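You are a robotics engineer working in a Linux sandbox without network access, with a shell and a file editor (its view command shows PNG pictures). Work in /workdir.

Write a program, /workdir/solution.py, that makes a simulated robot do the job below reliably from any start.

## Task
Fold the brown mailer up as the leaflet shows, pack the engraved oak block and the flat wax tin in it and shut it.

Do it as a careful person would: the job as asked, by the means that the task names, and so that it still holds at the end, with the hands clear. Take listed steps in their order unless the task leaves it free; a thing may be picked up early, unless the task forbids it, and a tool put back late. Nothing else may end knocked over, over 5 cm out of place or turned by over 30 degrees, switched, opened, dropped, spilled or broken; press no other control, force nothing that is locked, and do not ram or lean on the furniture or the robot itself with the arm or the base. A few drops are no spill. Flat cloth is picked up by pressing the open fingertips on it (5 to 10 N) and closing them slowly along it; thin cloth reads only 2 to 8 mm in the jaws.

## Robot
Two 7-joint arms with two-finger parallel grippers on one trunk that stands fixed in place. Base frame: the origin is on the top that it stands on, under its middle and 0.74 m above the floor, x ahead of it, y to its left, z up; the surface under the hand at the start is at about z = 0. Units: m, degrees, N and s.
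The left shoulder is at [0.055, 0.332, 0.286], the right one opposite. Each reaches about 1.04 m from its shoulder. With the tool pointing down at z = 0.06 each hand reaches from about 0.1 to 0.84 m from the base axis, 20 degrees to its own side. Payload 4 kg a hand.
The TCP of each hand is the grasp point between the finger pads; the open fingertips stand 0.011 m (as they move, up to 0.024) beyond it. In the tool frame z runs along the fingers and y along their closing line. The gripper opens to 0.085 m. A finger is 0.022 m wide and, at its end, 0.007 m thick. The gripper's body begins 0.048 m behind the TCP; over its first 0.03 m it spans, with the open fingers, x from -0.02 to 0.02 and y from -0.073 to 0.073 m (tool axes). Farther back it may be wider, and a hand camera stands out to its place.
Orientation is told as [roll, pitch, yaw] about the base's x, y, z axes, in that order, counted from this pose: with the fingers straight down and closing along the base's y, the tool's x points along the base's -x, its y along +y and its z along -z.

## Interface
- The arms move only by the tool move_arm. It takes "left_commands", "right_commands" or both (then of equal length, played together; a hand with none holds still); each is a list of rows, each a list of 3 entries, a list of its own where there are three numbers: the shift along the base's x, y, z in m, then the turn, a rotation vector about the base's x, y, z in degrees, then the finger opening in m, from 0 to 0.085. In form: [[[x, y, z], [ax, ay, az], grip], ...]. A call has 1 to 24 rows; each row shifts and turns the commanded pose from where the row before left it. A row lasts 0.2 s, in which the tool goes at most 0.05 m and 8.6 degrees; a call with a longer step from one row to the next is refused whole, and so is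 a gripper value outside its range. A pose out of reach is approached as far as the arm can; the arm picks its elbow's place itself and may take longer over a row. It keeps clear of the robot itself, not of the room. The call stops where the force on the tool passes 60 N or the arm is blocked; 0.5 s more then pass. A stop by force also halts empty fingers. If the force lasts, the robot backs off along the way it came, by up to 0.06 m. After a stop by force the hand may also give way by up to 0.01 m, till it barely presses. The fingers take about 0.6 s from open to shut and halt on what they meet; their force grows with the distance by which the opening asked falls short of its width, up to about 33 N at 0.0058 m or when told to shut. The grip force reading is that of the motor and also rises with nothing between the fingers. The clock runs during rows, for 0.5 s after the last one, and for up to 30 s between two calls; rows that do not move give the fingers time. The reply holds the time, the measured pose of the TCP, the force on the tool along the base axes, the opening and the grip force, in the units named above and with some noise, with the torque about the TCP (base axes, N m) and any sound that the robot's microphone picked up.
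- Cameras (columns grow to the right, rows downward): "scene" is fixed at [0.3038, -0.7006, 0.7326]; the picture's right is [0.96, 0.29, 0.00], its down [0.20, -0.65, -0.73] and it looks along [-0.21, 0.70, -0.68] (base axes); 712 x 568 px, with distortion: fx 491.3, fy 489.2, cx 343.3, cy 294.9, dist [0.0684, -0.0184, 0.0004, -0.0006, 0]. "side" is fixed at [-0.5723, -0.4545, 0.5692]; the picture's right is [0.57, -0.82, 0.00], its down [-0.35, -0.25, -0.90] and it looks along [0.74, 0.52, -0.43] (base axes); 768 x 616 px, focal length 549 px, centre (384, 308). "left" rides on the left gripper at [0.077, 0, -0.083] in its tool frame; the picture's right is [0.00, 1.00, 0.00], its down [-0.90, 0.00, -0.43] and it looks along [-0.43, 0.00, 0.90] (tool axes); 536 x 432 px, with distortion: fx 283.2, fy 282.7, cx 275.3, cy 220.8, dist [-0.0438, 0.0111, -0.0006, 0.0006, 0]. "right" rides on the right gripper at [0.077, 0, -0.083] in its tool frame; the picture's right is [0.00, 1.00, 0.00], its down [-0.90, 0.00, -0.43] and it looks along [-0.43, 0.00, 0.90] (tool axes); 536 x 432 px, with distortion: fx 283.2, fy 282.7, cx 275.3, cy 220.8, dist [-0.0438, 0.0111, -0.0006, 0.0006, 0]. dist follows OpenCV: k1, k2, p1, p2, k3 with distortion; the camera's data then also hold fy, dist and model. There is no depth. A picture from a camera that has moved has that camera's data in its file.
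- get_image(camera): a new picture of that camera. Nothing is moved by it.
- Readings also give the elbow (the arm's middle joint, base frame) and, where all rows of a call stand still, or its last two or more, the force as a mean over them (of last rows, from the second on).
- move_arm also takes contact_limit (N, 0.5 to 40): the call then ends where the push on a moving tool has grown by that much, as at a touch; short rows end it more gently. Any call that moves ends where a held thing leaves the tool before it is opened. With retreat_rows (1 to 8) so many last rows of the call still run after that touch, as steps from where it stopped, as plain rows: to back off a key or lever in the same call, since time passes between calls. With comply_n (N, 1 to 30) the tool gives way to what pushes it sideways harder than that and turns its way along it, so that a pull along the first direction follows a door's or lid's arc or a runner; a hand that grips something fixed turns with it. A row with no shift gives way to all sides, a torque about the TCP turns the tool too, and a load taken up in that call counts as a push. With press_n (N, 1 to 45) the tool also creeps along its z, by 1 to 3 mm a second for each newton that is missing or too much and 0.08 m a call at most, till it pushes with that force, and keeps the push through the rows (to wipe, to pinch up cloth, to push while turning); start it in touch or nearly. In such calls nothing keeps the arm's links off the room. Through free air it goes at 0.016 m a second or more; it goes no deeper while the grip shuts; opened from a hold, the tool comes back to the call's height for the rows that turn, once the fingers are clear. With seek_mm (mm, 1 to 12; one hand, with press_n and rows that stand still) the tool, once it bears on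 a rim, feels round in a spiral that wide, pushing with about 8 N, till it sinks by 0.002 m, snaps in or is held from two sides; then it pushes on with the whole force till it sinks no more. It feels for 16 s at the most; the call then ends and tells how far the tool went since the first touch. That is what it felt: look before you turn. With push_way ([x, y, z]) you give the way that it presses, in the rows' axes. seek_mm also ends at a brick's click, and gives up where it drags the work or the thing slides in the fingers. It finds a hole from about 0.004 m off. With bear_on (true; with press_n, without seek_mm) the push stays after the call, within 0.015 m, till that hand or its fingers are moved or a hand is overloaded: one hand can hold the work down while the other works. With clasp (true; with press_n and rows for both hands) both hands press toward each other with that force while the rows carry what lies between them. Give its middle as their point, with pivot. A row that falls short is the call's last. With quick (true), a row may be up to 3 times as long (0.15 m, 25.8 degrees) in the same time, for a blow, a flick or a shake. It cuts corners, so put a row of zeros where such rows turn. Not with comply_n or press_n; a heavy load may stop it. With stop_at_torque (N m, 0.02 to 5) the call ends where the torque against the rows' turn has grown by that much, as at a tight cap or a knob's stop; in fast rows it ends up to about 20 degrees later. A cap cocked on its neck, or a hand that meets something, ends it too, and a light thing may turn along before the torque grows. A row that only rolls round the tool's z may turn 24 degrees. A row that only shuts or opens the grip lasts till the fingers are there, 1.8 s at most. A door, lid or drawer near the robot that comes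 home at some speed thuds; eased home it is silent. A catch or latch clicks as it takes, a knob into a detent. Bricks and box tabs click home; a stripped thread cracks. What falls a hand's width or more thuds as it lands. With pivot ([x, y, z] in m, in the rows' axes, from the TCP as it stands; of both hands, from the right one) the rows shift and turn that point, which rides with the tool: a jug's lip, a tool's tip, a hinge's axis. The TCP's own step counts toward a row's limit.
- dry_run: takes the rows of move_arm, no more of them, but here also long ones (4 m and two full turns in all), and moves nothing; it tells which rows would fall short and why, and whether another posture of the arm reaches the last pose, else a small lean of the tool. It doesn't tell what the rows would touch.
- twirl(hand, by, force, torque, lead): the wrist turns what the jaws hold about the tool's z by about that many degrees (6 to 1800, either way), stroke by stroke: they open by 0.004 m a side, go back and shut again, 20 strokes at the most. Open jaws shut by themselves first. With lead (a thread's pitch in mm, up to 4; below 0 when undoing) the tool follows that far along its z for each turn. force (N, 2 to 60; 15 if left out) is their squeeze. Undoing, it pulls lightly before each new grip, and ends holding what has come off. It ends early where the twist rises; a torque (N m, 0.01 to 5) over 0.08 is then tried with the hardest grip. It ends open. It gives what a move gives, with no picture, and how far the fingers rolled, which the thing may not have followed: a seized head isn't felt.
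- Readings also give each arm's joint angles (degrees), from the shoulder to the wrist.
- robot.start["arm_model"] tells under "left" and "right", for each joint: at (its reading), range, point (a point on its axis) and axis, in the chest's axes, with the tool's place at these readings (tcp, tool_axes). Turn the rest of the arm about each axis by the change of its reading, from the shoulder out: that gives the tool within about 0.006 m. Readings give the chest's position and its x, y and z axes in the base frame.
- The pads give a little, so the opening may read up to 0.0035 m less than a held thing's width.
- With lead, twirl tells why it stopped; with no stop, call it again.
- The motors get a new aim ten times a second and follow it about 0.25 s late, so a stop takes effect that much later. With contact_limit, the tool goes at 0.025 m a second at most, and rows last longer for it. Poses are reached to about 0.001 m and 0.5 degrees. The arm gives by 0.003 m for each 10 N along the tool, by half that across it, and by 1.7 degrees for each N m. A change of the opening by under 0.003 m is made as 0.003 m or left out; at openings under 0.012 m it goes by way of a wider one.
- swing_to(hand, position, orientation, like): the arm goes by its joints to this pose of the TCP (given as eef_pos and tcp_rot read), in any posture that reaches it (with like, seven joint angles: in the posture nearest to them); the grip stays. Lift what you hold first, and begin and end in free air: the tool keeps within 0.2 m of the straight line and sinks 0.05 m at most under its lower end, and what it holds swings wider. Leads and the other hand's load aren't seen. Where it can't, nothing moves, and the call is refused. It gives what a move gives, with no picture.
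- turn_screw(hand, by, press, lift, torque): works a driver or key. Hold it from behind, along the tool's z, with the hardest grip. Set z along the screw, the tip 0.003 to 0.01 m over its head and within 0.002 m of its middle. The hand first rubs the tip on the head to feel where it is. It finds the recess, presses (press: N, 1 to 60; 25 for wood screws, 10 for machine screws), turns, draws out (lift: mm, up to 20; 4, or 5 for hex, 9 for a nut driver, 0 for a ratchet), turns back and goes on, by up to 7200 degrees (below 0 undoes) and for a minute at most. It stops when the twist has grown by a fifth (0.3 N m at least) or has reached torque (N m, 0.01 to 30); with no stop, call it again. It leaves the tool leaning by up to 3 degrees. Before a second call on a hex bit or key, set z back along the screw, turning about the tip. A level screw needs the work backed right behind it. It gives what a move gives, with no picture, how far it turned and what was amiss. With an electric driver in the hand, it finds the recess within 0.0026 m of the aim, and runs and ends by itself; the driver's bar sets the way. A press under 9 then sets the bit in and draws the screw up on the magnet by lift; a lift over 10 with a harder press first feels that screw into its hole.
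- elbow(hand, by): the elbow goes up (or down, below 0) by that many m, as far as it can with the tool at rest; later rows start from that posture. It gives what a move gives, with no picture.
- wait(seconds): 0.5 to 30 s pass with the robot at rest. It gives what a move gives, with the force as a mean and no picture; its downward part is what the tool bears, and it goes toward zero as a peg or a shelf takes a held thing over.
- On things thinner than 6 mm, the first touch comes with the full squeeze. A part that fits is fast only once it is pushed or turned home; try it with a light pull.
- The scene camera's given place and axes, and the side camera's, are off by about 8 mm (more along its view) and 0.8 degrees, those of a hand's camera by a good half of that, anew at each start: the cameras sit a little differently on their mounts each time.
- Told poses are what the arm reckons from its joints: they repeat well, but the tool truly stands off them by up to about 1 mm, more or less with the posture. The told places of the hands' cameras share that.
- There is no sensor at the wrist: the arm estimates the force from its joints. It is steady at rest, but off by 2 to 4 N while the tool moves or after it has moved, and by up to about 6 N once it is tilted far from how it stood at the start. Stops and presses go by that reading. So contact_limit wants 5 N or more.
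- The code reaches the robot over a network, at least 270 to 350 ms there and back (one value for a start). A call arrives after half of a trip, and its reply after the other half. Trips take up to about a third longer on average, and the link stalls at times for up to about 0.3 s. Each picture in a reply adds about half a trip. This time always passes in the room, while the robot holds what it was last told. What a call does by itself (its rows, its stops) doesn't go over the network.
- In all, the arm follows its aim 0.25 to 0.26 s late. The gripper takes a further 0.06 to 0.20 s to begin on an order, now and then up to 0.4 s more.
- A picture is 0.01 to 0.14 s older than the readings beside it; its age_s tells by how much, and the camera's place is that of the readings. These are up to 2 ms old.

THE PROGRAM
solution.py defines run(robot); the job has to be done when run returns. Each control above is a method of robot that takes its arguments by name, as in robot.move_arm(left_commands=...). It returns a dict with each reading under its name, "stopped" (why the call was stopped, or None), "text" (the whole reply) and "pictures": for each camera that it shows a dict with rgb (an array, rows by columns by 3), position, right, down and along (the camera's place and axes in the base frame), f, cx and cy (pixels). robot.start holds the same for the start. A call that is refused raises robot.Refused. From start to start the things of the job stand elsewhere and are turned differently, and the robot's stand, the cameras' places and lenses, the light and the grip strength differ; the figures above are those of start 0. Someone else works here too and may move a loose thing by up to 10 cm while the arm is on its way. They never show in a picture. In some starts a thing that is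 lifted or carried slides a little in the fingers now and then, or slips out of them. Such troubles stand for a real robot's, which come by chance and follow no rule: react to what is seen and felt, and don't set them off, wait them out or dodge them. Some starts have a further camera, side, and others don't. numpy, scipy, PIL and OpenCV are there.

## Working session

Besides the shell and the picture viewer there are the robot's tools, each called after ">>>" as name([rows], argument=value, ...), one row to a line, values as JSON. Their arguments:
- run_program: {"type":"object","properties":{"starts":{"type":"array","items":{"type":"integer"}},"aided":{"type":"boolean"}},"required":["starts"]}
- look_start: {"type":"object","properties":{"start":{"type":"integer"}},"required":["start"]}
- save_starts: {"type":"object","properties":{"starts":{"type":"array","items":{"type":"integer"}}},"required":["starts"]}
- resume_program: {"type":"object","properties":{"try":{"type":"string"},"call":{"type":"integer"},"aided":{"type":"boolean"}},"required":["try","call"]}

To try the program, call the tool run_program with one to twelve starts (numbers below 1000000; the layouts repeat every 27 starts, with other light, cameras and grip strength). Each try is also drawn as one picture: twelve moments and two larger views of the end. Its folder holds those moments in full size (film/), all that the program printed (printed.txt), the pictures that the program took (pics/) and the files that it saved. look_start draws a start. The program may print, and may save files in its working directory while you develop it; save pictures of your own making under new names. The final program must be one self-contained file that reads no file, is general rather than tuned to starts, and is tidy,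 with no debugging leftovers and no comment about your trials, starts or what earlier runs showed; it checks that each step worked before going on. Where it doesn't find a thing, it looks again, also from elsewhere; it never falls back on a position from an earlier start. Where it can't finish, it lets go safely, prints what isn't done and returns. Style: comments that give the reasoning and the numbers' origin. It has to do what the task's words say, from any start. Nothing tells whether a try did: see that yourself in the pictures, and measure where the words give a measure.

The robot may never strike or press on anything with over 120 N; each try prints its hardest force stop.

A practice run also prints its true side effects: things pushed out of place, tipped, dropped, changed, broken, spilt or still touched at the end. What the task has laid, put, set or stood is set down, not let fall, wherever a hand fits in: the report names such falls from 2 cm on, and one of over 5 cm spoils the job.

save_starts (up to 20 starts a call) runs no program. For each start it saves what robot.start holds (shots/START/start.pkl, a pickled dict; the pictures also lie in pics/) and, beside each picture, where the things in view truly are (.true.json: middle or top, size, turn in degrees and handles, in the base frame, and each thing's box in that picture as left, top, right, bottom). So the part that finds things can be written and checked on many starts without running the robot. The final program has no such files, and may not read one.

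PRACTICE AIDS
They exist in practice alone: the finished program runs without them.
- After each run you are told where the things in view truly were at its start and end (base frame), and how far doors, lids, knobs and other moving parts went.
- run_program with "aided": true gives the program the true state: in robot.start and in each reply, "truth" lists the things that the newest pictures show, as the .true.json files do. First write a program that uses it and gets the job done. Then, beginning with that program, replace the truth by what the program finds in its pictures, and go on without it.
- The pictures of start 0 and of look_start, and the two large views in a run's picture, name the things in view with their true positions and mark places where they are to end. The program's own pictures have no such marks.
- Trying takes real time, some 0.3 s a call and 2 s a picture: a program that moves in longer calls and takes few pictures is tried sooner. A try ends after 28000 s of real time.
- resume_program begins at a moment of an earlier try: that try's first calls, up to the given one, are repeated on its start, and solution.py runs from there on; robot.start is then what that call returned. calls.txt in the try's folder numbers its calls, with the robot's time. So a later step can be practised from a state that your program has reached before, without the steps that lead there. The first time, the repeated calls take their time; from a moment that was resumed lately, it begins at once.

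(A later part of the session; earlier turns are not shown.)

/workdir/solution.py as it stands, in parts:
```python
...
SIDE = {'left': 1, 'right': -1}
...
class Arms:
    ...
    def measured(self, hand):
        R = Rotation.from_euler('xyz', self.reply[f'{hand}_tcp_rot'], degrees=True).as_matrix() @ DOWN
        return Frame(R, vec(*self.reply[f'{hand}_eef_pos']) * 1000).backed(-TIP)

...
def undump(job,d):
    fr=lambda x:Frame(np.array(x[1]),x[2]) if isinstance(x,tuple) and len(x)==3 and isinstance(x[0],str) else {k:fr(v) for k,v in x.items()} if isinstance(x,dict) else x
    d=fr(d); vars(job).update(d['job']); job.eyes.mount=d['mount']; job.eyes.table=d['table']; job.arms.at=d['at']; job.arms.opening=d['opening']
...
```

```bash
cd /workdir && cat final/d_plan.py; cat build.py; cat final/harness.py; cat lg.sh
```

```text
# ---------------------------------------------------------------- where the work is done

# Both hands reach the strip before the mast, 0.15 to 0.3 m out. The mailer is brought there and
# shifted from step to step, so that no wrist has to come nearer to its shoulder than it can.
FRONT_STAND = flat(185, 130, 18)   # the front edge is clear of the mast
BACK_STAND = flat(150, 130, 27)    # no part of the hand behind the flat lid is over 0.5 m out
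FOLD_STAND = flat(222, -45)
BOX_STAND = flat(222, 20)
TUCK_STAND = flat(212, 55)
WATCH = pose(310, 260, 330, 0, 0, 70)   # an idle left hand looks on from here
# From these the two hands' cameras see all of the table that the arms reach.
LOOKOUTS = (pose(270, 520, 400, 0, 0, 0), pose(300, 150, 400, 0, 0, 0),
            pose(230, 190, 300, 0, 0, -75), pose(220, 170, 300, 0, 0, 90))
MORE_LOOKOUTS = (pose(330, 330, 400, 0, 0, 110), pose(120, 640, 400, 0, 0, 20), pose(380, 420, 400, 0, 0, -100))


def side_stand(side, x, y):
    """For work on one side, the mailer stands toward the other."""
    return flat(x, -side * y)


def between(start, end, share, turned):
    return flat(*(start.p + share * (end.p - start.p))[:2], start.yaw + share * turned)


def straight_way(start, end):
    return [between(start, end, share, wrap(end.yaw - start.yaw)) for share in np.linspace(0, 1, 9)]


def clear_way(start, end):
    """A way for the mailer on which its raised front wall and its side panels stay before the trunk.

    A half turn goes anticlockwise: the lid then swings out on the right."""
    turned = (end.yaw - start.yaw + 90) % 360 - 90
    wall = flat(-HALF_DEPTH, 0)
    raised = np.vstack([beads((-HALF_DEPTH - lean, -150, z), (-HALF_DEPTH - lean, 150, z), 14)
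                        for lean, z in ((3, 15), (13, 55))])
    corners = [(u, v, 0) for u in (-56, 56) for v in (-244, 244)]
    way = [start]
    for share in np.linspace(0, 1, 9 + int(abs(turned) / 6))[1:-1]:
        place = between(start @ wall, end @ wall, share, turned) @ wall.inverse()
        while gap(np.c_[place(raised[:, :3]), raised[:, 3]], TRUNK) < 8 or place(corners)[:, 0].min() < -5:
            place = place.shifted(3, 0, 0)
        way.append(place)
    return way + [end]


def pinch_at(v, camera, z=5, lean_v=0):
    """Fingers astride the front wall. Deep down they also hold the base flat."""
    return pose(-HALF_DEPTH, v, z, 0, lean_v, camera)


def pinch_reach(hand, grip, way):
    """How many places far this pinch takes the mailer along a way."""
    if not (feasible(hand, way[0] @ grip, 55) and feasible(hand, way[0] @ grip.shifted(-7, 0, 130), 85)):
        return 0
    return len(list(itertools.takewhile(lambda place: feasible(hand, place @ grip, 40), way)))


def plan_pinch(way, z):
    """The hand and the pinch that take the mailer farthest along a way, and how many places far."""
    options = [(hand, pinch_at(v, camera, z)) for v in (25, -25, 0, 50, -50, 75, -75)
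               for hand in ('right', 'left') for camera in (90, -90)]
    return max(((*option, pinch_reach(*option, way)) for option in options), key=lambda plan: plan[2])


def behind(name, angles, point, R):
    """The fingertips against the outside of a folded panel, at a point of the flat blank."""
    panel = folded(angles)[name]
    sides = np.clip(-4 * panel.R[:, 2] @ R[:, :2], -1, 1)
    return Frame(R, panel((*point, 0)) + R[:, :2] @ (sides * PAD))


def front_strokes(v, camera, lean):
    """No finger gets under flat card. So its side bears on the cut edge, 7 mm too near the crease,
    and takes the edge up by friction. That leaves the edge off the table, and a second stroke can
    go deep enough that the tip cannot ride up onto the edge as the wall comes upright."""
    def edge(angle, bite, under):
        return pose(bite - HALF_DEPTH - PAD[0] - WALL * cosd(angle) - 1.5 * sind(angle), v,
                    1.5 + WALL * sind(angle) - under, 0, 0, camera)

    first = [edge(angle, 7 + angle / 30, 2.7 + angle / 20) for angle in range(0, 36, 5)]
    second = [edge(25, -8, 5), edge(10, -9, 12)]
    second += [edge(angle, np.interp(angle, (25, 65), (6, 0)), 12 + angle / 30) for angle in range(10, 91, 5)]
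    push = [behind('front', {'front': angle}, (-HALF_DEPTH - 52, v), aim(lean * (angle - 90) / 43, 0, camera))
            for angle in range(98, 134, 7)]
    return first, second, push


def plan_front(box):
    """(holder, its pose, lifter, its strokes) for the front wall where the blank lies, or None.

    Both work on one line across the crease; off it, the push would turn the blank. The best plan
    has the hands most upright, nearest to the middle and farthest from each other."""
    plans = []
    for lifter, v in itertools.product(SIDE, (25, -25, 55, -55)):
        holder, arcs, presses = OTHER[lifter], [], []
        for camera, lean in itertools.product((180, 0), (0, -15, -30)):
            first, second, push = strokes = front_strokes(v, camera, lean)
            outmost = [box @ key for key in (first[0].shifted(-16, 0, 0), second[-1], push[-1])]
            if all(feasible(lifter, key) for key in outmost) and feasible(lifter, outmost[0].shifted(0, 0, 130), 85):
                arcs.append((abs(lean) / 2, strokes, np.vstack([arm_balls(lifter, key) for key in outmost])))
        for u, lean_u, lean_v, camera in itertools.product((5, 25, 45), (0, 14, 28), (0, 12, -12), (90, -90, 0)):
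            press = pose(u, v, CARD, lean_u, lean_v, camera)
            if arcs and feasible(holder, box @ press) and feasible(holder, box @ press.shifted(0, 0, 130), 85):
                presses.append((lean_u / 2 + abs(lean_v) + u / 5, press, arm_balls(holder, box @ press)))
        for (effort, strokes, swept), (more, press, balls) in itertools.product(arcs, presses):
            if (apart := gap(swept, balls)) > 15:
                plans.append((effort + more + abs(v) / 10 - min(apart, 40), (holder, press, lifter, strokes)))
    return min(plans, key=lambda plan: plan[0])[1] if plans else None


# ---------------------------------------------------------------- the block and the tin

ITEM_WIDTH = {'block': BLOCK[1], 'tin': TIN[0]}
ITEM_RADIUS = {'block': np.hypot(*BLOCK[:2]) / 2, 'tin': TIN[0] / 2}
ITEM_HOVER = 110.
# In the box: where each goes, and the bearings that the camera may have. The open knuckles span
# 126 mm and the box is 117 deep, so the fingers close across the box or on a diagonal.
BERTHS = {'block': ((0, -27), (180,)), 'tin': ((-3, 38), (135, -135))}


def grasps(name, place, leans):
    """Poses that take an item by its sides. They lean about the closing line, so the pads lie flat."""
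    cameras = (place.yaw, place.yaw + 180) if name == 'block' else sorted(range(0, 360, 15), key=lambda a: a % 90)
    return [flat(*place.p[:2], camera) @ pose(0, 0, 3 + PAD[0] * abs(sind(lean)) / 2, lean, 0, 0)
            for lean in leans for camera in cameras]


def fence(table):
    """Points where the table that was seen ends ahead. What stands there, like the leaflet, is
    taken to lean back by half its height; the hands never go further out than 505 mm."""
    first = int((240 - PLAN_CORNER[0]) / CELL)
    ends = 240 + CELL * np.argmin(ndimage.binary_closing(table, iterations=5)[first:], axis=0)
    return np.array([(min(505, max(280, x) + z / 2), PLAN_CORNER[1] + CELL * column, z, 10)
                     for column, x in list(enumerate(ends))[::7] for z in range(10, 400, 45)])


def item_way(hand, grasp, goal, box, turned, pace, limit):
    """Carries low, in an arc round the shoulder that is cut off at x = limit.

    The hand turns `pace` times as fast as it goes. A standing box is entered over a side wall, which
    is 70 high; elsewhere the item only has to clear the other one, which is 20 high."""
    stops = [grasp.p[:2], goal]
    if box is not None:
        stops.insert(1, box((-20, np.copysign(210, box.inverse()(grasp.p)[1]), 0))[:2])
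    centre = SHOULDER[:2] * (1, SIDE[hand])
    for share in np.linspace(0, 1, 21):
        heading, radius = (np.interp(share, np.linspace(0, 1, len(stops)), [measure(stop - centre) for stop in stops])
                           for measure in (bearing, np.linalg.norm))
        outmost = max(limit, grasp.p[0] - 600 * share, goal[0] - 600 * (1 - share)) - centre[0]
        point = centre + min(radius, outmost / max(cosd(heading), 0.01)) * vec(cosd(heading), sind(heading))
        lift = 32 if box is None else np.interp(np.linalg.norm(point - box.p[:2]), (190, 230), (88, 32))
        yield eased(hand, Frame(turn([0, 0, min(1, share * pace) * turned]) @ grasp.R, (*point, grasp.p[2] + lift)))


def plan_transfer(name, place, goals, leans, obstacles, box, skip):
    """(hand, grasp, keys, last pose) for the first goal (point, camera bearings) that a hand can serve.

    The `skip` best grasps come last, so that one that has failed is not tried again and again."""
    opening, radius = ITEM_WIDTH[name] + 7, ITEM_RADIUS[name]

    def reachable(hand, tip, opening):
        return all(feasible(hand, at, opening, obstacles[hand]) for at in (tip, tip.backed(ITEM_HOVER)))

    def checked(hand, way):
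        keys = []
        for key in way:
            if not feasible(hand, key, opening, obstacles[hand]):
                return None
            if keys and (abs(posture(hand, key) - posture(hand, keys[-1])).max() > 90
                         or gap(np.array([[*key.p, radius]]), TRUNK) < -60 / len(keys) ** 2):
                return None
            keys.append(key)
        return keys

    picks = [(hand, grasp) for hand in SIDE for grasp in itertools.islice(
        (grasp for grasp in grasps(name, place, leans) if reachable(hand, grasp, 85)), 4)]
    picks.sort(key=lambda pick: round(pick[1].R[2, 2], 2))
    for (point, cameras), (hand, grasp) in itertools.product(goals, picks[skip:] + picks[:skip]):
        for turned in sorted((wrap(camera - grasp.yaw) for camera in cameras), key=abs):
            end = Frame(turn([0, 0, turned]) @ grasp.R, (*point, grasp.p[2]))
            if not reachable(hand, end, opening):
                continue
            for style in itertools.product((turned, turned - np.copysign(360, turned)), (1, 2), (280, 240, 200)):
                if keys := checked(hand, item_way(hand, grasp, point, box, *style)):
                    return hand, grasp, keys, end
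    return None


# ---------------------------------------------------------------- the folds, for the left side

BACK_LINE = 25.   # v of both hands at the flat lid: it keeps the holder off the mast


def lid_edge(angle, radius, under):
    """The side of the fingers on the tuck's cut edge, which is 248 from the back crease when flat."""
    return pose(HALF_DEPTH + radius * cosd(angle) + PAD[0], BACK_LINE, 1.5 + radius * sind(angle) - under)


# Up and over with the lid's far end. The way stays under that end even if only the lid's own hinge gives.
LID_SWEEP = [pose(u, BACK_LINE, z, lean) for u, z, lean in (
    (335, 5, 0), (317, 5, 0), (316, 23, 0), (305, 62, 0), (286, 96, 0), (259, 122, 0), (228, 140, 0), (193, 150, 5),
    (152, 152, 12), (112, 148, 18), (72, 140, 22))]


def back_stand(back):
    """Where the mailer stands at this angle of the back wall: the hand at the lid keeps its distance."""
    return between(BACK_STAND, FOLD_STAND, np.interp(back, (30, 100), (0, 1)), FOLD_STAND.yaw - BACK_STAND.yaw)


# Round the front ear's crease, to 145 degrees.
FRONT_EAR = [pose(u, v, 32, 0, lean, 30) for u, v, lean in (
    (-102, 140, 0), (-76, 144, 0), (-54, 145, 0), (-30, 131, 0), (-17, 113, 6), (-15, 93, 9), (-26, 71, 12))]
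# The back ear stands under the lid's wing. The hand reaches in low from the side and hooks it round,
# while the holder shifts the mailer (x, y) so that the hand stays in one place.
BACK_EAR = [((x, y), pose(*key)) for x, y, *key in (
    (195, 50, 60, 210, 100, 14, 20, 70), (168, 38, 120, 200, 60, 3, 36, 100), (168, 38, 120, 185, 18, 0, 40, 100),
    (168, 38, 122, 130, 14, 0, 41, 100), (188, 47, 98, 135, 17, 0, 40, 100), (208, 55, 77, 142, 20, 3, 39, 105),
    (226, 63, 52, 143, 24, 7, 34, 115), (232, 66, 32, 132, 28, 8, 28, 125), (232, 66, 20, 113, 31, 5, 22, 132),
    (232, 66, 19, 93, 32, 2, 16, 132), (232, 66, 29, 69, 32, -2, 12, 128))]
# The path of the side panel's free end as its three creases fold together, with the opening: shut
# fingers lift it upright, then the inner finger rolls it over while the outer one backs the wall.
SIDE_WALL = [(pose(*key), opening) for *key, opening in (
    (-9.5, 222.4, 30.3, 20, 31, 65, 0), (-9.2, 200.3, 61.9, 19, 29, 45, 0), (0, 173.3, 85.2, 16, 27, 25, 0),
    (0, 142.8, 103.8, 13, 25, 8, 0), (0, 107.5, 112.3, 10, 25, 0, 0), (0, 81.3, 104.3, 6, 25, 0, 20),
    (0, 78.5, 79.4, 6, 25, 0, 50), (0, 79, 53.6, 6, 25, 0, 66), (0, 80.6, 36.2, 4, 22, 0, 57),
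    (0, 85.7, 28.7, 2, 17, 0, 45), (0, 86, 10, 0, 4, 0, 42))]
# A panel that has sprung open again stands like a roof. Open fingers take it in and join that path.
SPRUNG_WALL = [(pose(*key, 33, 0), 85) for key in ((-20, 118, 130, 18), (-20, 118, 50, 18), (-15, 66, 52, 6))]
# What the three creases keep of each stage of the roll; the last is the seated wall.
ROLL_STAGES = ((0, 0, 0), (20, 5, 5), (49, 5, 5), (49, 25, 10), (49, 45, 35), (49, 40, 68), (90, 82, 98))


def tray(**angles):
    """The panels' frames once the walls stand."""
    return folded({'back': 90, **{name.replace('_', ' '): angle for name, angle in angles.items()}})


def wing_grip(lid, wing, back=90, camera=-1, radius=84):
    """The wing between the pads, `radius` up the lid. The hand comes down along the lid, leaning 10
    degrees out, with its camera on the inner (-1) or outer side (1)."""
    panel = tray(back=back, lid=lid, left_wing=wing)['left wing']
    return panel @ Frame(axes((-cosd(10), -sind(10), 0), (0, camera, 0)), (LID_HINGE + radius, 128, CARD / 2))


def crank_grip(back, slope):
    """The grip that cranks the back wall: near the lid's hinge, or the load would pry the fingers open."""
    return wing_grip(slope - back, 0, back, camera=1, radius=56)


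def tuck_grip(lid, tuck):
    return tray(lid=lid, tuck=tuck)['tuck'] @ Frame(axes((-1, 0, 0), (0, -1, 0)), (TUCK_HINGE + 28, 30, CARD / 2))


def corner_hold(lid, wing, lean_u, lean_v, radius, opening=48):
    """Open fingers astride the corner of lid and wing, one pad's edge on each, `radius` up the lid."""
    R, panels = aim(lean_u, lean_v, 45), tray(lid=lid, left_wing=wing)
    rows, sums = [], []
    for panel in (panels['lid'], panels['left wing']):
        normal = -panel.R[:, 2]
        finger = R[:, 1] * np.sign(normal @ R[:, 1]) * opening / 2
        rows.append(normal)
        sums.append(normal @ (panel((200, 92, 0)) - finger + shortfall(opening) * R[:, 2])
                    + PAD[0] * abs(normal @ R[:, 0]))
    rows.append(panels['lid'].R[:, 0])
    sums.append(rows[2] @ (panels['lid']((LID_HINGE + radius, 0, 0)) - finger))
    return Frame(R, np.linalg.solve(rows, sums)), opening


def nose_hold(lid, tuck, down_tuck, up_lid, over_lid=0):
    """Open fingers astride the tuck's crease: one pad on the lid, the other on the tuck."""
    panels = tray(lid=lid, tuck=tuck)
    on_lid, on_tuck = panels['lid']((LID_HINGE + up_lid, 0, -over_lid)), panels['tuck']((TUCK_HINGE + down_tuck, 0, 0))
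    opening, across = np.linalg.norm(on_lid - on_tuck), unit(on_lid - on_tuck)
    R = axes((across[2], 0, -across[0]), (0, 1, 0))
    return Frame(R, (on_lid + on_tuck) / 2).backed(-shortfall(opening)), opening


"""build.py [last=N] [n=N] [tr=N] [run:step ...] | final"""
import sys,pickle,zlib,base64,glob,ast,re
src='\n\n'.join(open(f'/workdir/final/{f}.py').read().strip('\n')+'\n' for f in('a_geo','b_arms','c_eyes','d_plan','e_job'))
if sys.argv[1:]!=['final']:
    o=dict(last=99,n=99,tr=3); R={}
    for a in sys.argv[1:]:
        if '=' in a: k,v=a.split('='); o[k]=int(v)
        else:
            r,k=a.split(':'); d=sorted(glob.glob(f'/workdir/runs/{r}*'))[0]; t,s=pickle.load(open(f'{d}/state_{k}.pkl','rb'))
            R[t,int(k)]=base64.b64encode(zlib.compress(pickle.dumps(s))).decode(); print(d.split('/')[-1],[l.strip() for l in open(d+'/log.txt') if l.startswith(f'== {k} ')])
    src+='\n'+open('/workdir/final/dbg.py').read()+f"\nRESUME={R!r}\nLAST={o['last']}\nNSTEPS={o['n']}\nMAXTROUBLE={o['tr']}\n"+open('/workdir/final/harness.py').read()
ast.parse(src); open('/workdir/solution.py','w').write(src)
import pickle, base64, zlib, time, traceback
class Counted:
    def __init__(s,robot): s.r=robot; s.n=0; s.start=robot.start; s.Refused=robot.Refused; s.truth=Truth(robot); s.t=robot.start['t']
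    def __getattr__(s,k):
        def f(**kw):
            s.n+=1; r=getattr(s.r,k)(**kw); s.t=r.get('t',s.t)
            if r.get('truth') and k=='get_image': s.truth.take(r['truth'])
            if r.get('stopped') or 'heard' in r.get('text','') or 'out of reach' in r.get('text',''):
                LOG(f'   call {s.n} {k}:',str(r.get('stopped'))[:110],[l for l in r['text'].split('\n') if l.startswith('heard')])
            if k in('move_arm','wait'):
                F={h:vec(*r[h+'_force']) for h in SIDE}
                if max(np.linalg.norm(x) for x in F.values())>32: LOG(f'   call {s.n} force',F)
            return r
        return f
def LOG(*a):
    with open('log.txt','a') as f: print(*a,file=f)
def fa(A,keys=None): return ' '.join(f"{''.join(w[0] for w in k.split()) if ' ' in k else k}={A[k]:.0f}" for k in (keys or A) if k in A and (keys or abs(A[k])>4))
KEEP=('box','angles','loose','items','table','holder','grip')
def dump(job):
    fr=lambda x:('F',x.R.tolist(),x.p.tolist()) if isinstance(x,Frame) else {k:fr(v) for k,v in x.items()} if isinstance(x,dict) else x
    return fr({'job':{k:getattr(job,k) for k in KEEP+tuple(k for k in vars(job) if k not in KEEP+('arms','eyes') and not callable(getattr(job,k)))},'mount':job.eyes.mount,'table':job.eyes.table,'at':job.arms.at,'opening':job.arms.opening})
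def undump(job,d):
    fr=lambda x:Frame(np.array(x[1]),x[2]) if isinstance(x,tuple) and len(x)==3 and isinstance(x[0],str) else {k:fr(v) for k,v in x.items()} if isinstance(x,dict) else x
    d=fr(d); vars(job).update(d['job']); job.eyes.mount=d['mount']; job.eyes.table=d['table']; job.arms.at=d['at']; job.arms.opening=d['opening']
def run(robot):
    rb=Counted(robot); job=Job(rb); T=rb.truth; first=0; cnt=[0]
    for (t,k),blob in sorted(RESUME.items(),key=lambda x:abs(x[0][0]-robot.start['t']))[:1]:
        if abs(t-robot.start['t'])<5: undump(job,pickle.loads(zlib.decompress(base64.b64decode(blob)))); first=k
    view=job.eyes.view
    def view2(hand):
        v=view(hand); v.n=rb.n
        with open(f'view_{rb.n:03d}.pkl','wb') as f: pickle.dump(dict(hand=hand,balls=np.vstack([TRUNK]+[job.arms.balls(h) for h in SIDE]),state=dump(job)|{'job':{k:x for k,x in dump(job)['job'].items() if k!='table'}},pic={k:x for k,x in rb.last.items() if k!='rgb'},jpg=cv2.imencode('.png',np.uint8(rb.last['rgb']))[1],truth=(T.M and numbers_of(T.M),dict(T.ang),{k:x for k,x in T.things.items() if k.startswith(('engr','flat'))})),f)
        return v
    gi=rb.get_image
    def get_image(**kw): r=gi(**kw); rb.last=r['pictures'][kw['camera']]; return r
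    rb.get_image=get_image; job.eyes.view=view2
    last={}
    def report(tag):
        s=f' {tag} c{rb.n} t{rb.t:.0f} {fm(job.box)} {fa(job.angles,job.loose) if job.loose else ""}'
        if T.M: e=T.M.inverse()@job.box; s+=f' | err{fm(e)} true {fa(T.ang,[k for k in T.ang if abs(T.ang[k]-last.get(k,0))>2.5] or [0])}'; last.update({k:x for k,x in T.ang.items() if abs(x-last.get(k,0))>2.5})
        LOG(s)
    look=job.look
    def look2(*a,**k):
        t=time.process_time()
        try: return look(*a,**k)
        finally: report(f'look {"".join(h[0] for h in a)} {time.process_time()-t:.0f}s '+' '.join('['+fa(job.angles,list(o[0]))+'|'+fa(T.ang,list(o[0]))+']' for o in k.get('choices',())))
    job.look=look2; fi=job.eyes.find_item
    def fi2(name,v,m):
        r=fi(name,v,m); x=T.things.get({'block':'engraved oak block','tin':'flat wax tin'}[name])
        LOG('  item',name,f'c{rb.n}',r and fm(r),x and f"| true {vec(*x['centre'])*1000} {x['yaw']}"); return r
    job.eyes.find_item=fi2
    for nm in('draw_blank','pinch','park','carry','lift_lid'):
        def w(*a,f=getattr(job,nm),nm=nm):
            LOG(f' >{nm} c{rb.n}',*([a[0],a[1].p,round(a[1].yaw)] if nm=='pinch' else [fm(a[-1])] if nm=='carry' else a)); return f(*a)
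        setattr(job,nm,w)
    fe=job.feel_edge
    def fe2(h,b):
        w=job.work; F0=job.arms.force(h); B=job.box; out=[]
        def w2(*a,**k): r=w(*a,**k); out.append(np.round(B.R.T@(job.arms.force(h)-F0))[::2].tolist()); return r
        job.work=w2
        try: fe(h,b)
        finally: job.work=w; LOG('  feel',out,'holder',B.R.T@job.arms.force(OTHER[h]),T.M and fm(T.M.inverse()@job.box))
    job.feel_edge=fe2
    global print
    bo=job.back_off
    def back_off():
        LOG('!! trouble at call',rb.n,traceback.format_exc(limit=0).strip() if False else ''); cnt[0]+=1
        if cnt[0]>MAXTROUBLE: raise SystemExit
        bo()
    job.back_off=back_off
    try:
      for k,(what,step) in enumerate(job.steps()):
        if k<first: continue
        LOG(f'== {k} {what} call {rb.n} t {rb.t}')
        pickle.dump((rb.t,dump(job)),open(f'state_{k}.pkl','wb'))
        if k>=first+NSTEPS or k>LAST: break
        if not job.attempt(what,step): LOG('GAVE UP'); break
        if k==0: report('found')
      else: print('DONE')
    except SystemExit: pass
    except Exception: LOG(traceback.format_exc()); print(traceback.format_exc()[-600:])
    LOG('end call',rb.n,'t',rb.t)
#!/bin/bash
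# lg.sh RUN : short digest
for d in /workdir/runs/$1_*; do echo "## $(basename $d) $(tail -1 $d/log.txt)"; grep -v "^ *$" $d/printed.txt | cut -c1-200 | head -8; awk '/^==/{h=$0} /!!|GAVE|Traceback/{print h " :: " $0} /force \{/{ if (match($0,/[45][0-9]\.[0-9 ]\]/)) print h " :: " $0}' $d/log.txt | cut -c1-190 | head -8; done
```

```bash
cd /workdir && cp -r final final_v11 && python3 build.py tr=8 && wc -l solution.py && cat ends.py | head -30
```

```text
1897 solution.py
"""ends.py RUN : hand pictures before the lid comes down and at the end, for every try of a run"""
import sys,glob,cv2,numpy as np
tiles=[]
for d in sorted(glob.glob(f'/workdir/runs/{sys.argv[1]}_*')):
    L=sorted(glob.glob(d+'/pics/*left.png')+glob.glob(d+'/pics/*left.jpg'))
    row=[]
    for f in (L[int(sys.argv[2]) if len(sys.argv)>2 else -5],L[-1]):
        im=cv2.resize(cv2.imread(f),(322,259)); cv2.putText(im,d.split('start')[-1]+' '+f.split('/')[-1][:3],(3,16),0,0.55,(0,255,255),2); row.append(im)
    tiles.append(np.hstack(row))
while len(tiles)%3: tiles.append(0*tiles[0])
cv2.imwrite('/tmp/ends.png',np.vstack([np.hstack(tiles[i:i+3]) for i in range(0,len(tiles),3)]))
```

>>> run_program(starts=[146], aided=true)

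```text
start 146: the program ran to its end; ended at 1362 s after 491 calls; force stops 0; side effects: none; picture: runs/096_start146/film.png
truly, at the start (base frame, m): brown mailer middle [0.145, -0.119, 0.002], turned -105.0 degrees; engraved oak block middle [0.335, 0.081, 0.01], turned 127.0 degrees; brown mailer inside top [0.148, -0.12, 0.003], turned -105.0 degrees; flat wax tin middle [0.059, -0.544, 0.01], turned 21.0 degrees; brown mailer left lid wing middle [0.358, -0.055, 0.002], turned to 0.0 degrees (shut 90.0, open 0.0); brown mailer left back ear middle [0.268, -0.02, 0.002], turned to 0.0 degrees (shut 90.0, open 0.0); brown mailer lid middle [0.326, -0.168, 0.002], turned to -0.0 degrees (shut 90.0, open 0.0); brown mailer tuck flap middle [0.413, -0.191, 0.002], turned to -0.0 degrees (shut 90.0, open 0.0); dark oak plank middle [-0.036, -0.985, 0.01], turned -6.0 degrees; brown mailer back wall middle [0.236, -0.143, 0.002], turned to -0.0 degrees (shut 90.0, open 0.0); brown mailer left wall top middle [0.19, 0.049, 0.002], turned to 0.0 degrees (shut 90.0, open 0.0); brown mailer left outer wall middle [0.18, 0.014, 0.002], turned to 0.0 degrees (shut 90.0, open 0.0); brown mailer left inner wall middle [0.199, 0.084, 0.002], turned to 0.0 degrees (shut 90.0, open 0.0); pale oak plank middle [-0.045, -1.071, 0.01], turned -6.0 degrees; brown mailer right lid wing middle [0.297, -0.281, 0.002], turned to 0.0 degrees (shut 90.0, open 0.0); brown mailer left front ear middle [0.087, 0.029, 0.002], turned to -0.0 degrees (shut 90.0, open 0.0)
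truly, at the end (base frame, m): brown mailer middle [0.21, 0.019, 0.002], turned -90.0 degrees; engraved oak block middle [0.218, -0.004, 0.013], turned 0.0 degrees; brown mailer inside top [0.214, 0.019, 0.003], turned -90.0 degrees; flat wax tin middle [0.205, 0.061, 0.013], turned 155.0 degrees; brown mailer left wall top middle [0.21, 0.119, 0.069], turned to 90.4 degrees (shut 90.0, open 0.0); brown mailer right wall top middle [0.211, -0.081, 0.069], turned to 88.4 degrees (shut 90.0, open 0.0); brown mailer left back ear middle [0.243, 0.12, 0.033], turned to 89.6 degrees (shut 90.0, open 0.0); brown mailer left lid wing middle [0.21, 0.112, 0.043], turned to 89.1 degrees (shut 90.0, open 0.0); brown mailer left outer wall middle [0.21, 0.123, 0.035], turned to 89.6 degrees (shut 90.0, open 0.0); brown mailer left inner wall middle [0.21, 0.116, 0.036], turned to 89.0 degrees (shut 90.0, open 0.0); brown mailer right back ear middle [0.244, -0.081, 0.033], turned to 89.6 degrees (shut 90.0, open 0.0); brown mailer left front ear middle [0.176, 0.119, 0.034], turned to 89.5 degrees (shut 90.0, open 0.0); brown mailer right lid wing middle [0.211, -0.073, 0.043], turned to 89.1 degrees (shut 90.0, open 0.0); brown mailer right outer wall middle [0.211, -0.084, 0.035], turned to 89.6 degrees (shut 90.0, open 0.0); brown mailer right inner wall middle [0.211, -0.077, 0.036], turned to 91.0 degrees (shut 90.0, open 0.0); brown mailer lid middle [0.211, 0.019, 0.068], turned to 89.3 degrees (shut 90.0, open 0.0)
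truly, parts that move: brown mailer left lid wing turns from 90 (shut) to 0 (open) degrees: 0 at the start, -1.2 to 106.3 on the way, 89.1 at the end; brown mailer left back ear turns from 90 (shut) to 0 (open) degrees: 0 at the start, -77.2 to 142.6 on the way, 89.6 at the end; brown mailer lid turns from 90 (shut) to 0 (open) degrees: -0 at the start, -87.9 to 107.1 on the way, 89.3 at the end; brown mailer tuck flap turns from 90 (shut) to 0 (open) degrees: -0 at the start, -0.7 to 115 on the way, 90.4 at the end; brown mailer back wall turns from 90 (shut) to 0 (open) degrees: -0 at the start, -0.5 to 161.9 on the way, 90.9 at the end; brown mailer left wall top turns from 90 (shut) to 0 (open) degrees: 0 at the start, 0 to 98.1 on the way, 90.4 at the end; brown mailer left outer wall turns from 90 (shut) to 0 (open) degrees: 0 at the start, 0 to 90.4 on the way, 89.6 at the end; brown mailer left inner wall turns from 90 (shut) to 0 (open) degrees: 0 at the start, 0 to 109.5 on the way, 89 at the end
DONE
```

```bash
cd /workdir && cat runs/096_start146/printed.txt; head -50 runs/096_start146/log.txt | cut -c1-220
```

```text
DONE
== 0 find the mailer, the block and the tin call 0 t 0.0
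  item block c17 (334.6,82.7,127.0) | true [335.  81.  10.] 127.0
  item tin c17 (58.2,-542.4,-0.9) | true [  59. -544.   10.] 21.0
 found c17 t55 (143.4,-117.2,-15.2)  | err(-1.5,1.2,-0.2) true 
== 1 move the block and the tin out of the way call 17 t 54.9
 >park c17 block
  item block c22 (335.2,81.1,127.1) | true [335.  81.  10.] 127.0
   call 30 move_arm: stopped in row 9 (right hand): the force on the tool changed by as much as was asked; the commanded pose now l []
== 2 raise the front wall call 36 t 120.1
 >draw_blank c36
 look  0s  c42 t141 (143.8,-116.4,-15.1)  | err(-1.5,2.1,-0.1) true 
 look  0s  c55 t185 (190.6,52.2,26.1)  | err(-0.1,3.7,0.1) true 
 >draw_blank c55
 look  0s  c61 t207 (190.4,50.2,26.3)  | err(-0.8,2.0,0.3) true 
 look  0s  c73 t244 (186.4,123.2,19.9)  | err(-0.1,2.4,-0.1) true 
 look lr 0s  c77 t254 (186.8,123.6,20.0)  | err(0.3,2.6,-0.0) true 
   call 79 move_arm: stopped in row 4 (left hand): the force on the tool changed by as much as was asked; the commanded pose now li []
 look r 0s  c83 t274 (188.3,121.0,19.7)  | err(0.9,-0.3,-0.3) true 
  feel [[-2.0, 1.0], [-3.0, 1.0], [-7.0, 1.0], [-10.0, 1.0]] holder [ 4.4  3.4 30.1] (-0.1,-0.3,-0.3)
 look  0s [front=75|front=0] c104 t329 (186.8,122.6,20.2) front=75 | err(-0.4,1.8,0.2) true 
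== 3 raise the back wall call 104 t 329.1
 >pinch c104 right [-61.4  25.    5. ] 90
 look rl 0s  c108 t339 (186.5,121.9,20.2) front=76 | err(-1.0,1.6,0.2) true front=74
 >carry c111 (150.0,130.0,27.0)
 >lift_lid c112
 look l 0s  c115 t365 (150.0,130.1,27.0) front=90 | err(-0.7,2.7,0.0) true front=90
   call 117 move_arm: stopped in row 4 (left hand): the force on the tool changed by as much as was asked; the commanded pose now li []
 look l 1s [back=76 lid=-4 tuck=0|back=74 lid=1 tuck=0] c146 t452 (222.0,-46.1,-0.0) front=90 back=76 lid=-4 | err(0.6,2.1,-0.0) true back=74
== 4 crease the back wall call 146 t 451.9
 >carry c146 (150.0,130.0,27.0)
 look l 0s  c148 t457 (150.0,130.0,27.0) front=90 back=76 lid=-4 | err(0.2,2.2,0.0) true 
   call 153 force {'left': array([23.5, 13.6, 21.6]), 'right': array([-14. ,  -8. ,  -0.3])}
   call 155 force {'left': array([20.3, 12.5, 29.1]), 'right': array([-14.3,  -7.9,   0.7])}
   call 157 force {'left': array([19.5, 12.7, 36. ]), 'right': array([-14.3,  -8.1,   0.3])}
   call 158 force {'left': array([17. ,  9.5, 25.5]), 'right': array([-14.4,  -8. ,  -1.3])}
 look l 1s [back=84 lid=-36 tuck=0|back=87 lid=-39 tuck=1] c167 t508 (150.5,129.1,27.0) front=89 back=84 lid=-36 | err(0.2,1.1,-0.0) true lid=-39 back=87 lbe=-44 rbe=-44
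== 5 fold in the left ears call 167 t 508.0
 >carry c168 (205.0,-54.0,0.0)
 >pinch c174 right [-61.4 -45.    5. ] -90
 look rl 0s  c178 t536 (203.4,-54.2,-0.1) front=75 back=84 lid=-36 | err(-1.3,1.3,-0.1) true front=74
 >carry c181 (205.0,-54.0,0.0)
 look l 0s  c185 t553 (205.0,-54.2,-0.0) front=89 back=83 lid=-37 | err(-0.2,2.0,-0.0) true back=84 front=90
 look l 0s [lfe=85|lfe=84] [lbe=85|lbe=83] c200 t604 (232.0,-65.7,-0.0) front=89 back=83 lid=-36 | err(0.2,2.3,-0.0) true lbe=83 lfe=84
== 6 fold in the right ears call 200 t 604.3
 >pinch c200 left [-61.4  45.    5. ] 90
 look lr 0s  c210 t624 (231.2,-65.9,-0.1) front=75 back=82 lid=-38 | err(-0.6,2.1,-0.1) true front=74
 >carry c213 (205.0,54.0,0.0)
 look r 0s  c217 t644 (205.0,52.7,-0.0) front=89 back=82 lid=-38 | err(-0.6,0.9,-0.0) true rbe=-41 front=90
 look r 1s [rfe=85|rfe=84] [rbe=85|rbe=82] c232 t693 (232.0,66.9,-0.0) front=89 back=81 lid=-38 | err(-0.4,0.9,-0.0) true back=81 rbe=82 rfe=84
== 7 roll the right wall over call 232 t 693.1
```

View /workdir/runs/096_start146/film.png

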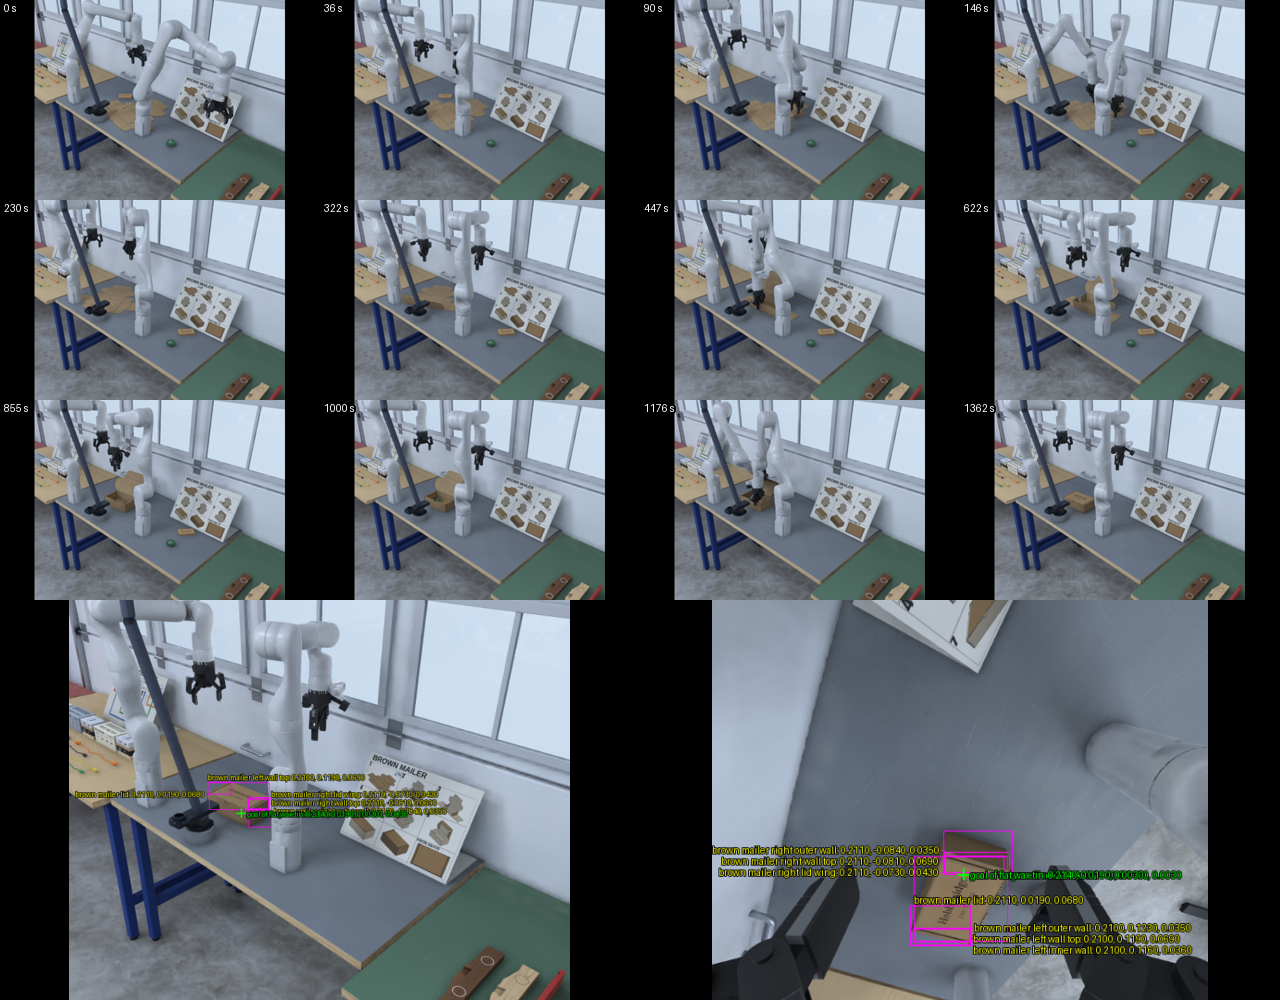

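```bash
cd /workdir && cat runs/095_start146/log.txt | cut -c1-200 | head -30; sed -n 15,45p runs/095_start146/calls.txt | cut -c1-150; ls runs/095_start146 | head -40
```

```text
== 0 find the mailer, the block and the tin call 0 t 0.0
  item block c17 (334.5,82.7,127.1) | true [335.  81.  10.] 127.0
  item tin c17 (57.7,-542.5,-1.8) | true [  59. -544.   10.] 21.0
 found c17 t55 (143.3,-117.2,-15.2)  | err(-1.7,1.2,-0.2) true 
== 1 move the block and the tin out of the way call 17 t 54.8
 >park c17 block
  item block c22 (335.2,81.0,126.7) | true [335.  81.  10.] 127.0
   call 26 move_arm: stopped in row 8 (right hand): the held thing left the tool; the commanded pose is now the measured one []
!! trouble at call 29 
 look  0s  c36 t117 (143.3,-115.5,-15.2)  | err(-1.8,3.1,-0.2) true 
  item block c53 None | true [308. -17.  13.] 110.0
  item block c66 None | true [308. -17.  13.] 110.0
!! trouble at call 66 
 look  0s  c70 t233 (143.2,-115.2,-15.2)  | err(-1.9,3.4,-0.2) true 
  item block c87 None | true [308. -17.  13.] 110.0
  item block c100 None | true [308. -17.  13.] 110.0
!! trouble at call 100 
 look  0s  c104 t348 (143.1,-115.6,-15.2)  | err(-1.9,3.0,-0.2) true 
  item block c121 None | true [308. -17.  13.] 110.0
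  item block c134 None | true [308. -17.  13.] 110.0
!! trouble at call 134 
 look  0s  c138 t464 (143.4,-115.4,-15.2)  | err(-1.7,3.3,-0.2) true 
  item block c155 None | true [308. -17.  13.] 110.0
  item block c168 None | true [308. -17.  13.] 110.0
!! trouble at call 168 
 look  0s  c172 t580 (143.6,-115.7,-15.2)  | err(-1.5,3.1,-0.2) true 
  item block c189 None | true [308. -17.  13.] 110.0
  item block c202 None | true [308. -17.  13.] 110.0
!! trouble at call 202 
GAVE UP
15 54.8 s swing_to
16 55.1 s get_image
17 55.6 s get_image
18 61.8 s swing_to
19 65.2 s swing_to
20 74.2 s swing_to
21 76.8 s swing_to
22 77.1 s get_image
23 78.6 s move_arm
24 81.2 s move_arm
25 83.1 s move_arm
26 85.2 s move_arm
27 90.8 s move_arm
28 96.3 s move_arm
29 98.5 s move_arm
30 103.0 s move_arm
31 104.6 s swing_to
32 110.0 s swing_to
33 111.5 s move_arm
34 117.1 s swing_to
35 117.4 s get_image
36 117.9 s get_image
37 119.2 s move_arm
38 126.5 s swing_to
39 132.8 s swing_to
40 133.1 s get_image
41 133.6 s get_image
42 138.8 s swing_to
43 143.7 s swing_to
44 144.0 s get_image
45 144.5 s get_image
calls.txt
film
film.png
log.txt
pics
printed.txt
solution.py
state_0.pkl
state_1.pkl
view_004.pkl
view_005.pkl
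view_008.pkl
view_009.pkl
view_012.pkl
view_013.pkl
view_016.pkl
view_017.pkl
view_022.pkl
view_035.pkl
view_036.pkl
view_040.pkl
view_041.pkl
view_044.pkl
view_045.pkl
view_048.pkl
view_049.pkl
view_052.pkl
view_053.pkl
view_057.pkl
view_058.pkl
view_061.pkl
view_062.pkl
view_065.pkl
view_066.pkl
view_069.pkl
view_070.pkl
view_074.pkl
view_075.pkl
view_078.pkl
view_079.pkl
```

```bash
cd /workdir && python3 build.py tr=8 last=2 095_start146:1 && python3 - <<'E'
s=open('/workdir/solution.py').read()
s=s.replace("if abs(t-robot.start['t'])<5: undump(job,pickle.loads(zlib.decompress(base64.b64decode(blob)))); first=k",
"undump(job,pickle.loads(zlib.decompress(base64.b64decode(blob)))); first=k; job.arms.at={h:job.arms.measured(h) for h in SIDE}; job.arms.opening={h:85 for h in SIDE}; job.items['block']=None")
open('/workdir/solution.py','w').write(s)
E
```

```text
095_start146 ['== 1 move the block and the tin out of the way call 17 t 54.8']
```

>>> resume_program(try="095_start146", call=34, aided=true)

```text
start 146: the program ran to its end; ended at 512 s after 123 calls; force stops 0; side effects: none; picture: runs/097_start146/film.png
truly, at the start (base frame, m): brown mailer middle [0.145, -0.119, 0.002], turned -105.0 degrees; engraved oak block middle [0.335, 0.081, 0.01], turned 127.0 degrees; brown mailer inside top [0.148, -0.12, 0.003], turned -105.0 degrees; flat wax tin middle [0.059, -0.544, 0.01], turned 21.0 degrees; brown mailer left lid wing middle [0.358, -0.055, 0.002], turned to 0.0 degrees (shut 90.0, open 0.0); brown mailer left back ear middle [0.268, -0.02, 0.002], turned to 0.0 degrees (shut 90.0, open 0.0); brown mailer lid middle [0.326, -0.168, 0.002], turned to -0.0 degrees (shut 90.0, open 0.0); brown mailer tuck flap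 middle [0.413, -0.191, 0.002], turned to -0.0 degrees (shut 90.0, open 0.0); dark oak plank middle [-0.036, -0.985, 0.01], turned -6.0 degrees; brown mailer back wall middle [0.236, -0.143, 0.002], turned to -0.0 degrees (shut 90.0, open 0.0); brown mailer left wall top middle [0.19, 0.049, 0.002], turned to 0.0 degrees (shut 90.0, open 0.0); brown mailer left outer wall middle [0.18, 0.014, 0.002], turned to 0.0 degrees (shut 90.0, open 0.0); brown mailer left inner wall middle [0.199, 0.084, 0.002], turned to 0.0 degrees (shut 90.0, open 0.0); pale oak plank middle [-0.045, -1.071, 0.01], turned -6.0 degrees; brown mailer right lid wing middle [0.297, -0.281, 0.002], turned to 0.0 degrees (shut 90.0, open 0.0); brown mailer left front ear middle [0.087, 0.029, 0.002], turned to -0.0 degrees (shut 90.0, open 0.0)
truly, at the end (base frame, m): brown mailer middle [0.189, 0.12, 0.002], turned -70.0 degrees; engraved oak block middle [0.224, -0.552, 0.01], turned 89.0 degrees; brown mailer inside top [0.192, 0.121, 0.003], turned -70.0 degrees; flat wax tin middle [0.059, -0.544, 0.01], turned 21.0 degrees; brown mailer left lid wing middle [0.325, 0.295, 0.002], turned to 0.0 degrees (shut 90.0, open 0.0); brown mailer left back ear middle [0.232, 0.272, 0.002], turned to 0.1 degrees (shut 90.0, open 0.0); brown mailer lid middle [0.365, 0.185, 0.002], turned to -0.0 degrees (shut 90.0, open 0.0); brown mailer right inner wall middle [0.261, -0.078, 0.002], turned to -0.0 degrees (shut 90.0, open 0.0); brown mailer left wall top middle [0.128, 0.283, 0.002], turned to 0.0 degrees (shut 90.0, open 0.0); brown mailer left inner wall middle [0.116, 0.317, 0.002], turned to -0.0 degrees (shut 90.0, open 0.0); brown mailer tuck flap middle [0.45, 0.216, 0.002], turned to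 0.0 degrees (shut 90.0, open 0.0); brown mailer left outer wall middle [0.141, 0.248, 0.002], turned to 0.2 degrees (shut 90.0, open 0.0); brown mailer back wall middle [0.278, 0.153, 0.002], turned to 0.0 degrees (shut 90.0, open 0.0); brown mailer right wall top middle [0.249, -0.044, 0.002], turned to -0.0 degrees (shut 90.0, open 0.0); brown mailer left front ear middle [0.079, 0.215, 0.033], turned to -0.0 degrees (shut 90.0, open 0.0); mailer leaflet middle [0.392, -0.576, 0.133], turned -96.0 degrees
truly, parts that move: brown mailer left lid wing turns from 90 (shut) to 0 (open) degrees: 0 at the start, 0 to 0.1 on the way, 0 at the end; brown mailer left back ear turns from 90 (shut) to 0 (open) degrees: 0 at the start, 0 to 0.1 on the way, 0.1 at the end; brown mailer lid turns from 90 (shut) to 0 (open) degrees: -0 at the start, -0 to 0.1 on the way, -0 at the end; brown mailer tuck flap turns from 90 (shut) to 0 (open) degrees: -0 at the start, -0 to -0 on the way, 0 at the end; brown mailer back wall turns from 90 (shut) to 0 (open) degrees: -0 at the start, -0 to 0.5 on the way, 0 at the end; brown mailer left wall top turns from 90 (shut) to 0 (open) degrees: 0 at the start, 0 to 0 on the way, 0 at the end; brown mailer left outer wall turns from 90 (shut) to 0 (open) degrees: 0 at the start, 0 to 0.3 on the way, 0.2 at the end; brown mailer left inner wall turns from 90 (shut) to 0 (open) degrees: 0 at the start, 0 to 0 on the way, -0 at the end
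Trying to move the block and the tin out of the way: the block is not in the fingers.
```

```bash
cd /workdir && cat runs/097_start146/log.txt | cut -c1-200 | head -30
```

```text
== 1 move the block and the tin out of the way call 0 t 117.1
  item block c17 (308.0,-16.0,111.0) | true [308. -17.  13.] 110.0
 >park c17 block
  item block c22 (308.0,-16.0,111.0) | true [308. -17.  13.] 110.0
   call 28 move_arm: stopped in row 1 (right hand): the held thing left the tool; the commanded pose is now the measured one []
   call 30 move_arm: stopped in row 6 (right hand): the force on the tool changed by as much as was asked; the commanded pose now l []
!! trouble at call 30 
 look  0s  c36 t233 (143.4,-115.4,-15.2)  | err(-1.9,3.3,-0.2) true 
  item block c53 (223.7,-551.7,89.4) | true [ 224. -552.   10.] 89.0
== 2 raise the front wall call 53 t 289.9
 >draw_blank c55
 look  0s  c61 t321 (143.8,-116.6,-15.1)  | err(-1.2,2.1,-0.1) true 
 look  0s  c74 t365 (189.3,53.4,26.1)  | err(0.5,3.6,0.1) true 
 >draw_blank c74
 look  0s  c80 t387 (189.2,51.3,26.4)  | err(-0.0,1.7,0.4) true 
 look  0s  c92 t423 (186.2,122.0,19.9)  | err(-0.3,2.5,-0.1) true 
 look lr 0s  c96 t435 (186.6,122.5,19.9)  | err(0.4,2.9,-0.1) true 
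   call 98 move_arm: stopped in row 4 (left hand): the force on the tool changed by as much as was asked; the commanded pose now li []
 look r 0s  c102 t455 (188.7,119.9,19.8)  | err(1.5,-0.3,-0.2) true 
  feel [[-2.0, 1.0], [-5.0, 1.0], [-7.0, 2.0], [-10.0, 2.0]] holder [ 3.7  2.9 28.9] (0.5,-0.3,-0.2)
 look  0s [front=75|front=0] c123 t511 (187.3,121.7,20.2) front=75 | err(-0.5,2.3,0.2) true 
== 3 raise the back wall call 123 t 510.7
end call 123 t 510.7
```

```bash
cd /workdir && for d in runs/0[5-9]*; do [ -f $d/log.txt ] && awk -v D=$(basename $d) '/^==/{h=$0; k=$2} /left the tool/{ if (k==1||k==9||k==10) print D " | " h " :: " $0}' $d/log.txt | cut -c1-170; done; echo; grep -l "not in the fingers" runs/*/printed.txt; echo; grep -c "== 11 " runs/*/log.txt | grep -c ":1"
```

```text
074_start5 | == 1 raise the front wall call 17 t 58.7 ::    call 42 move_arm: stopped in row 3 (right hand): the held thing left the tool; the commanded pose is now the m
076_start10 | == 1 raise the front wall call 17 t 56.9 ::    call 42 move_arm: stopped in row 16 (right hand): the held thing left the tool; the commanded pose is now the
076_start10 | == 1 raise the front wall call 17 t 56.9 ::    call 91 move_arm: stopped in row 8 (right hand): the held thing left the tool; the commanded pose is now the 
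077_start12 | == 10 pack the tin call 319 t 868.2 ::    call 327 move_arm: stopped in row 12 (right hand): the held thing left the tool; the commanded pose is now the mea
086_start19 | == 1 move the block and the tin out of the way call 17 t 58.4 ::    call 42 move_arm: stopped in row 18 (right hand): the held thing left the tool; the comm
092_start28 | == 9 pack the block call 294 t 816.9 ::    call 311 move_arm: stopped in row 21 (left hand): the held thing left the tool; the commanded pose is now the mea
092_start35 | == 1 move the block and the tin out of the way call 17 t 56.2 ::    call 26 move_arm: stopped in row 6 (left hand): the held thing left the tool; the comman
092_start60 | == 10 pack the tin call 348 t 990.4 ::    call 356 move_arm: stopped in row 22 (left hand): the held thing left the tool; the commanded pose is now the meas
095_start146 | == 1 move the block and the tin out of the way call 17 t 54.8 ::    call 26 move_arm: stopped in row 8 (right hand): the held thing left the tool; the comm
095_start154 | == 10 pack the tin call 304 t 838.8 ::    call 312 move_arm: stopped in row 18 (right hand): the held thing left the tool; the commanded pose is now the me
097_start146 | == 1 move the block and the tin out of the way call 0 t 117.1 ::    call 28 move_arm: stopped in row 1 (right hand): the held thing left the tool; the comm

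runs/069_start13/printed.txt
runs/074_start5/printed.txt
runs/075_start1/printed.txt
runs/076_start10/printed.txt
runs/076_start5/printed.txt
runs/077_start12/printed.txt
runs/086_start19/printed.txt
runs/086_start24/printed.txt
runs/086_start26/printed.txt
runs/092_start28/printed.txt
runs/092_start35/printed.txt
runs/092_start60/printed.txt
runs/092_start64/printed.txt
runs/093_start113/printed.txt
runs/093_start116/printed.txt
runs/093_start121/printed.txt
runs/095_start146/printed.txt
runs/095_start153/printed.txt
runs/095_start154/printed.txt
runs/097_start146/printed.txt

54
```

```bash
cd /workdir && diff <(cat final_v8_inside/e_job.py) <(cat final_v9/e_job.py) | head -120; diff final_v8_inside/c_eyes.py final_v9/c_eyes.py | head -80
```

```text
79c79
<         self.light, self.warmth, self.greenness = green, red - blue, green - (red + blue) / 2
---
>         self.warmth, self.greenness = red - blue, green - (red + blue) / 2
274,292d273
< 
<     @staticmethod
<     def find_inside(name, views, mailer):
<         """Where an item lies in the open box, or None. The tin is green, and the oak half as light
<         again as the box's floor. The tin's yaw is given as the diagonal on which fingers fit in."""
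<         floor, walls = footprint(mailer[:1]), mailer[1:]
<         total, seen = np.zeros((2, *PLAN_SIZE))
<         for view in views:
<             clear = view.on_plan(view.clear & ~grown(view.silhouette(walls), 2), 22) * floor > 0.99
<             plan = clear * view.on_plan(view.light if name == 'block' else view.masks['green'], 22)
<             if name == 'block':   # the shade in the box changes slowly
<                 plan -= ndimage.gaussian_filter(plan, 3) / ndimage.gaussian_filter(clear + 1e-6, 3)
<             total, seen = total + clear * plan, seen + clear
<         plan = total / np.maximum(seen, 1)
<         yaws = mailer[0][1].yaw + (np.arange(-90, 90, 4) if name == 'block' else vec(45))
<         place, score = search(np.where(floor, plan, -1), -plan, lambda at: item_shape(name, at), yaws)
<         return place, score
< 
< 
```

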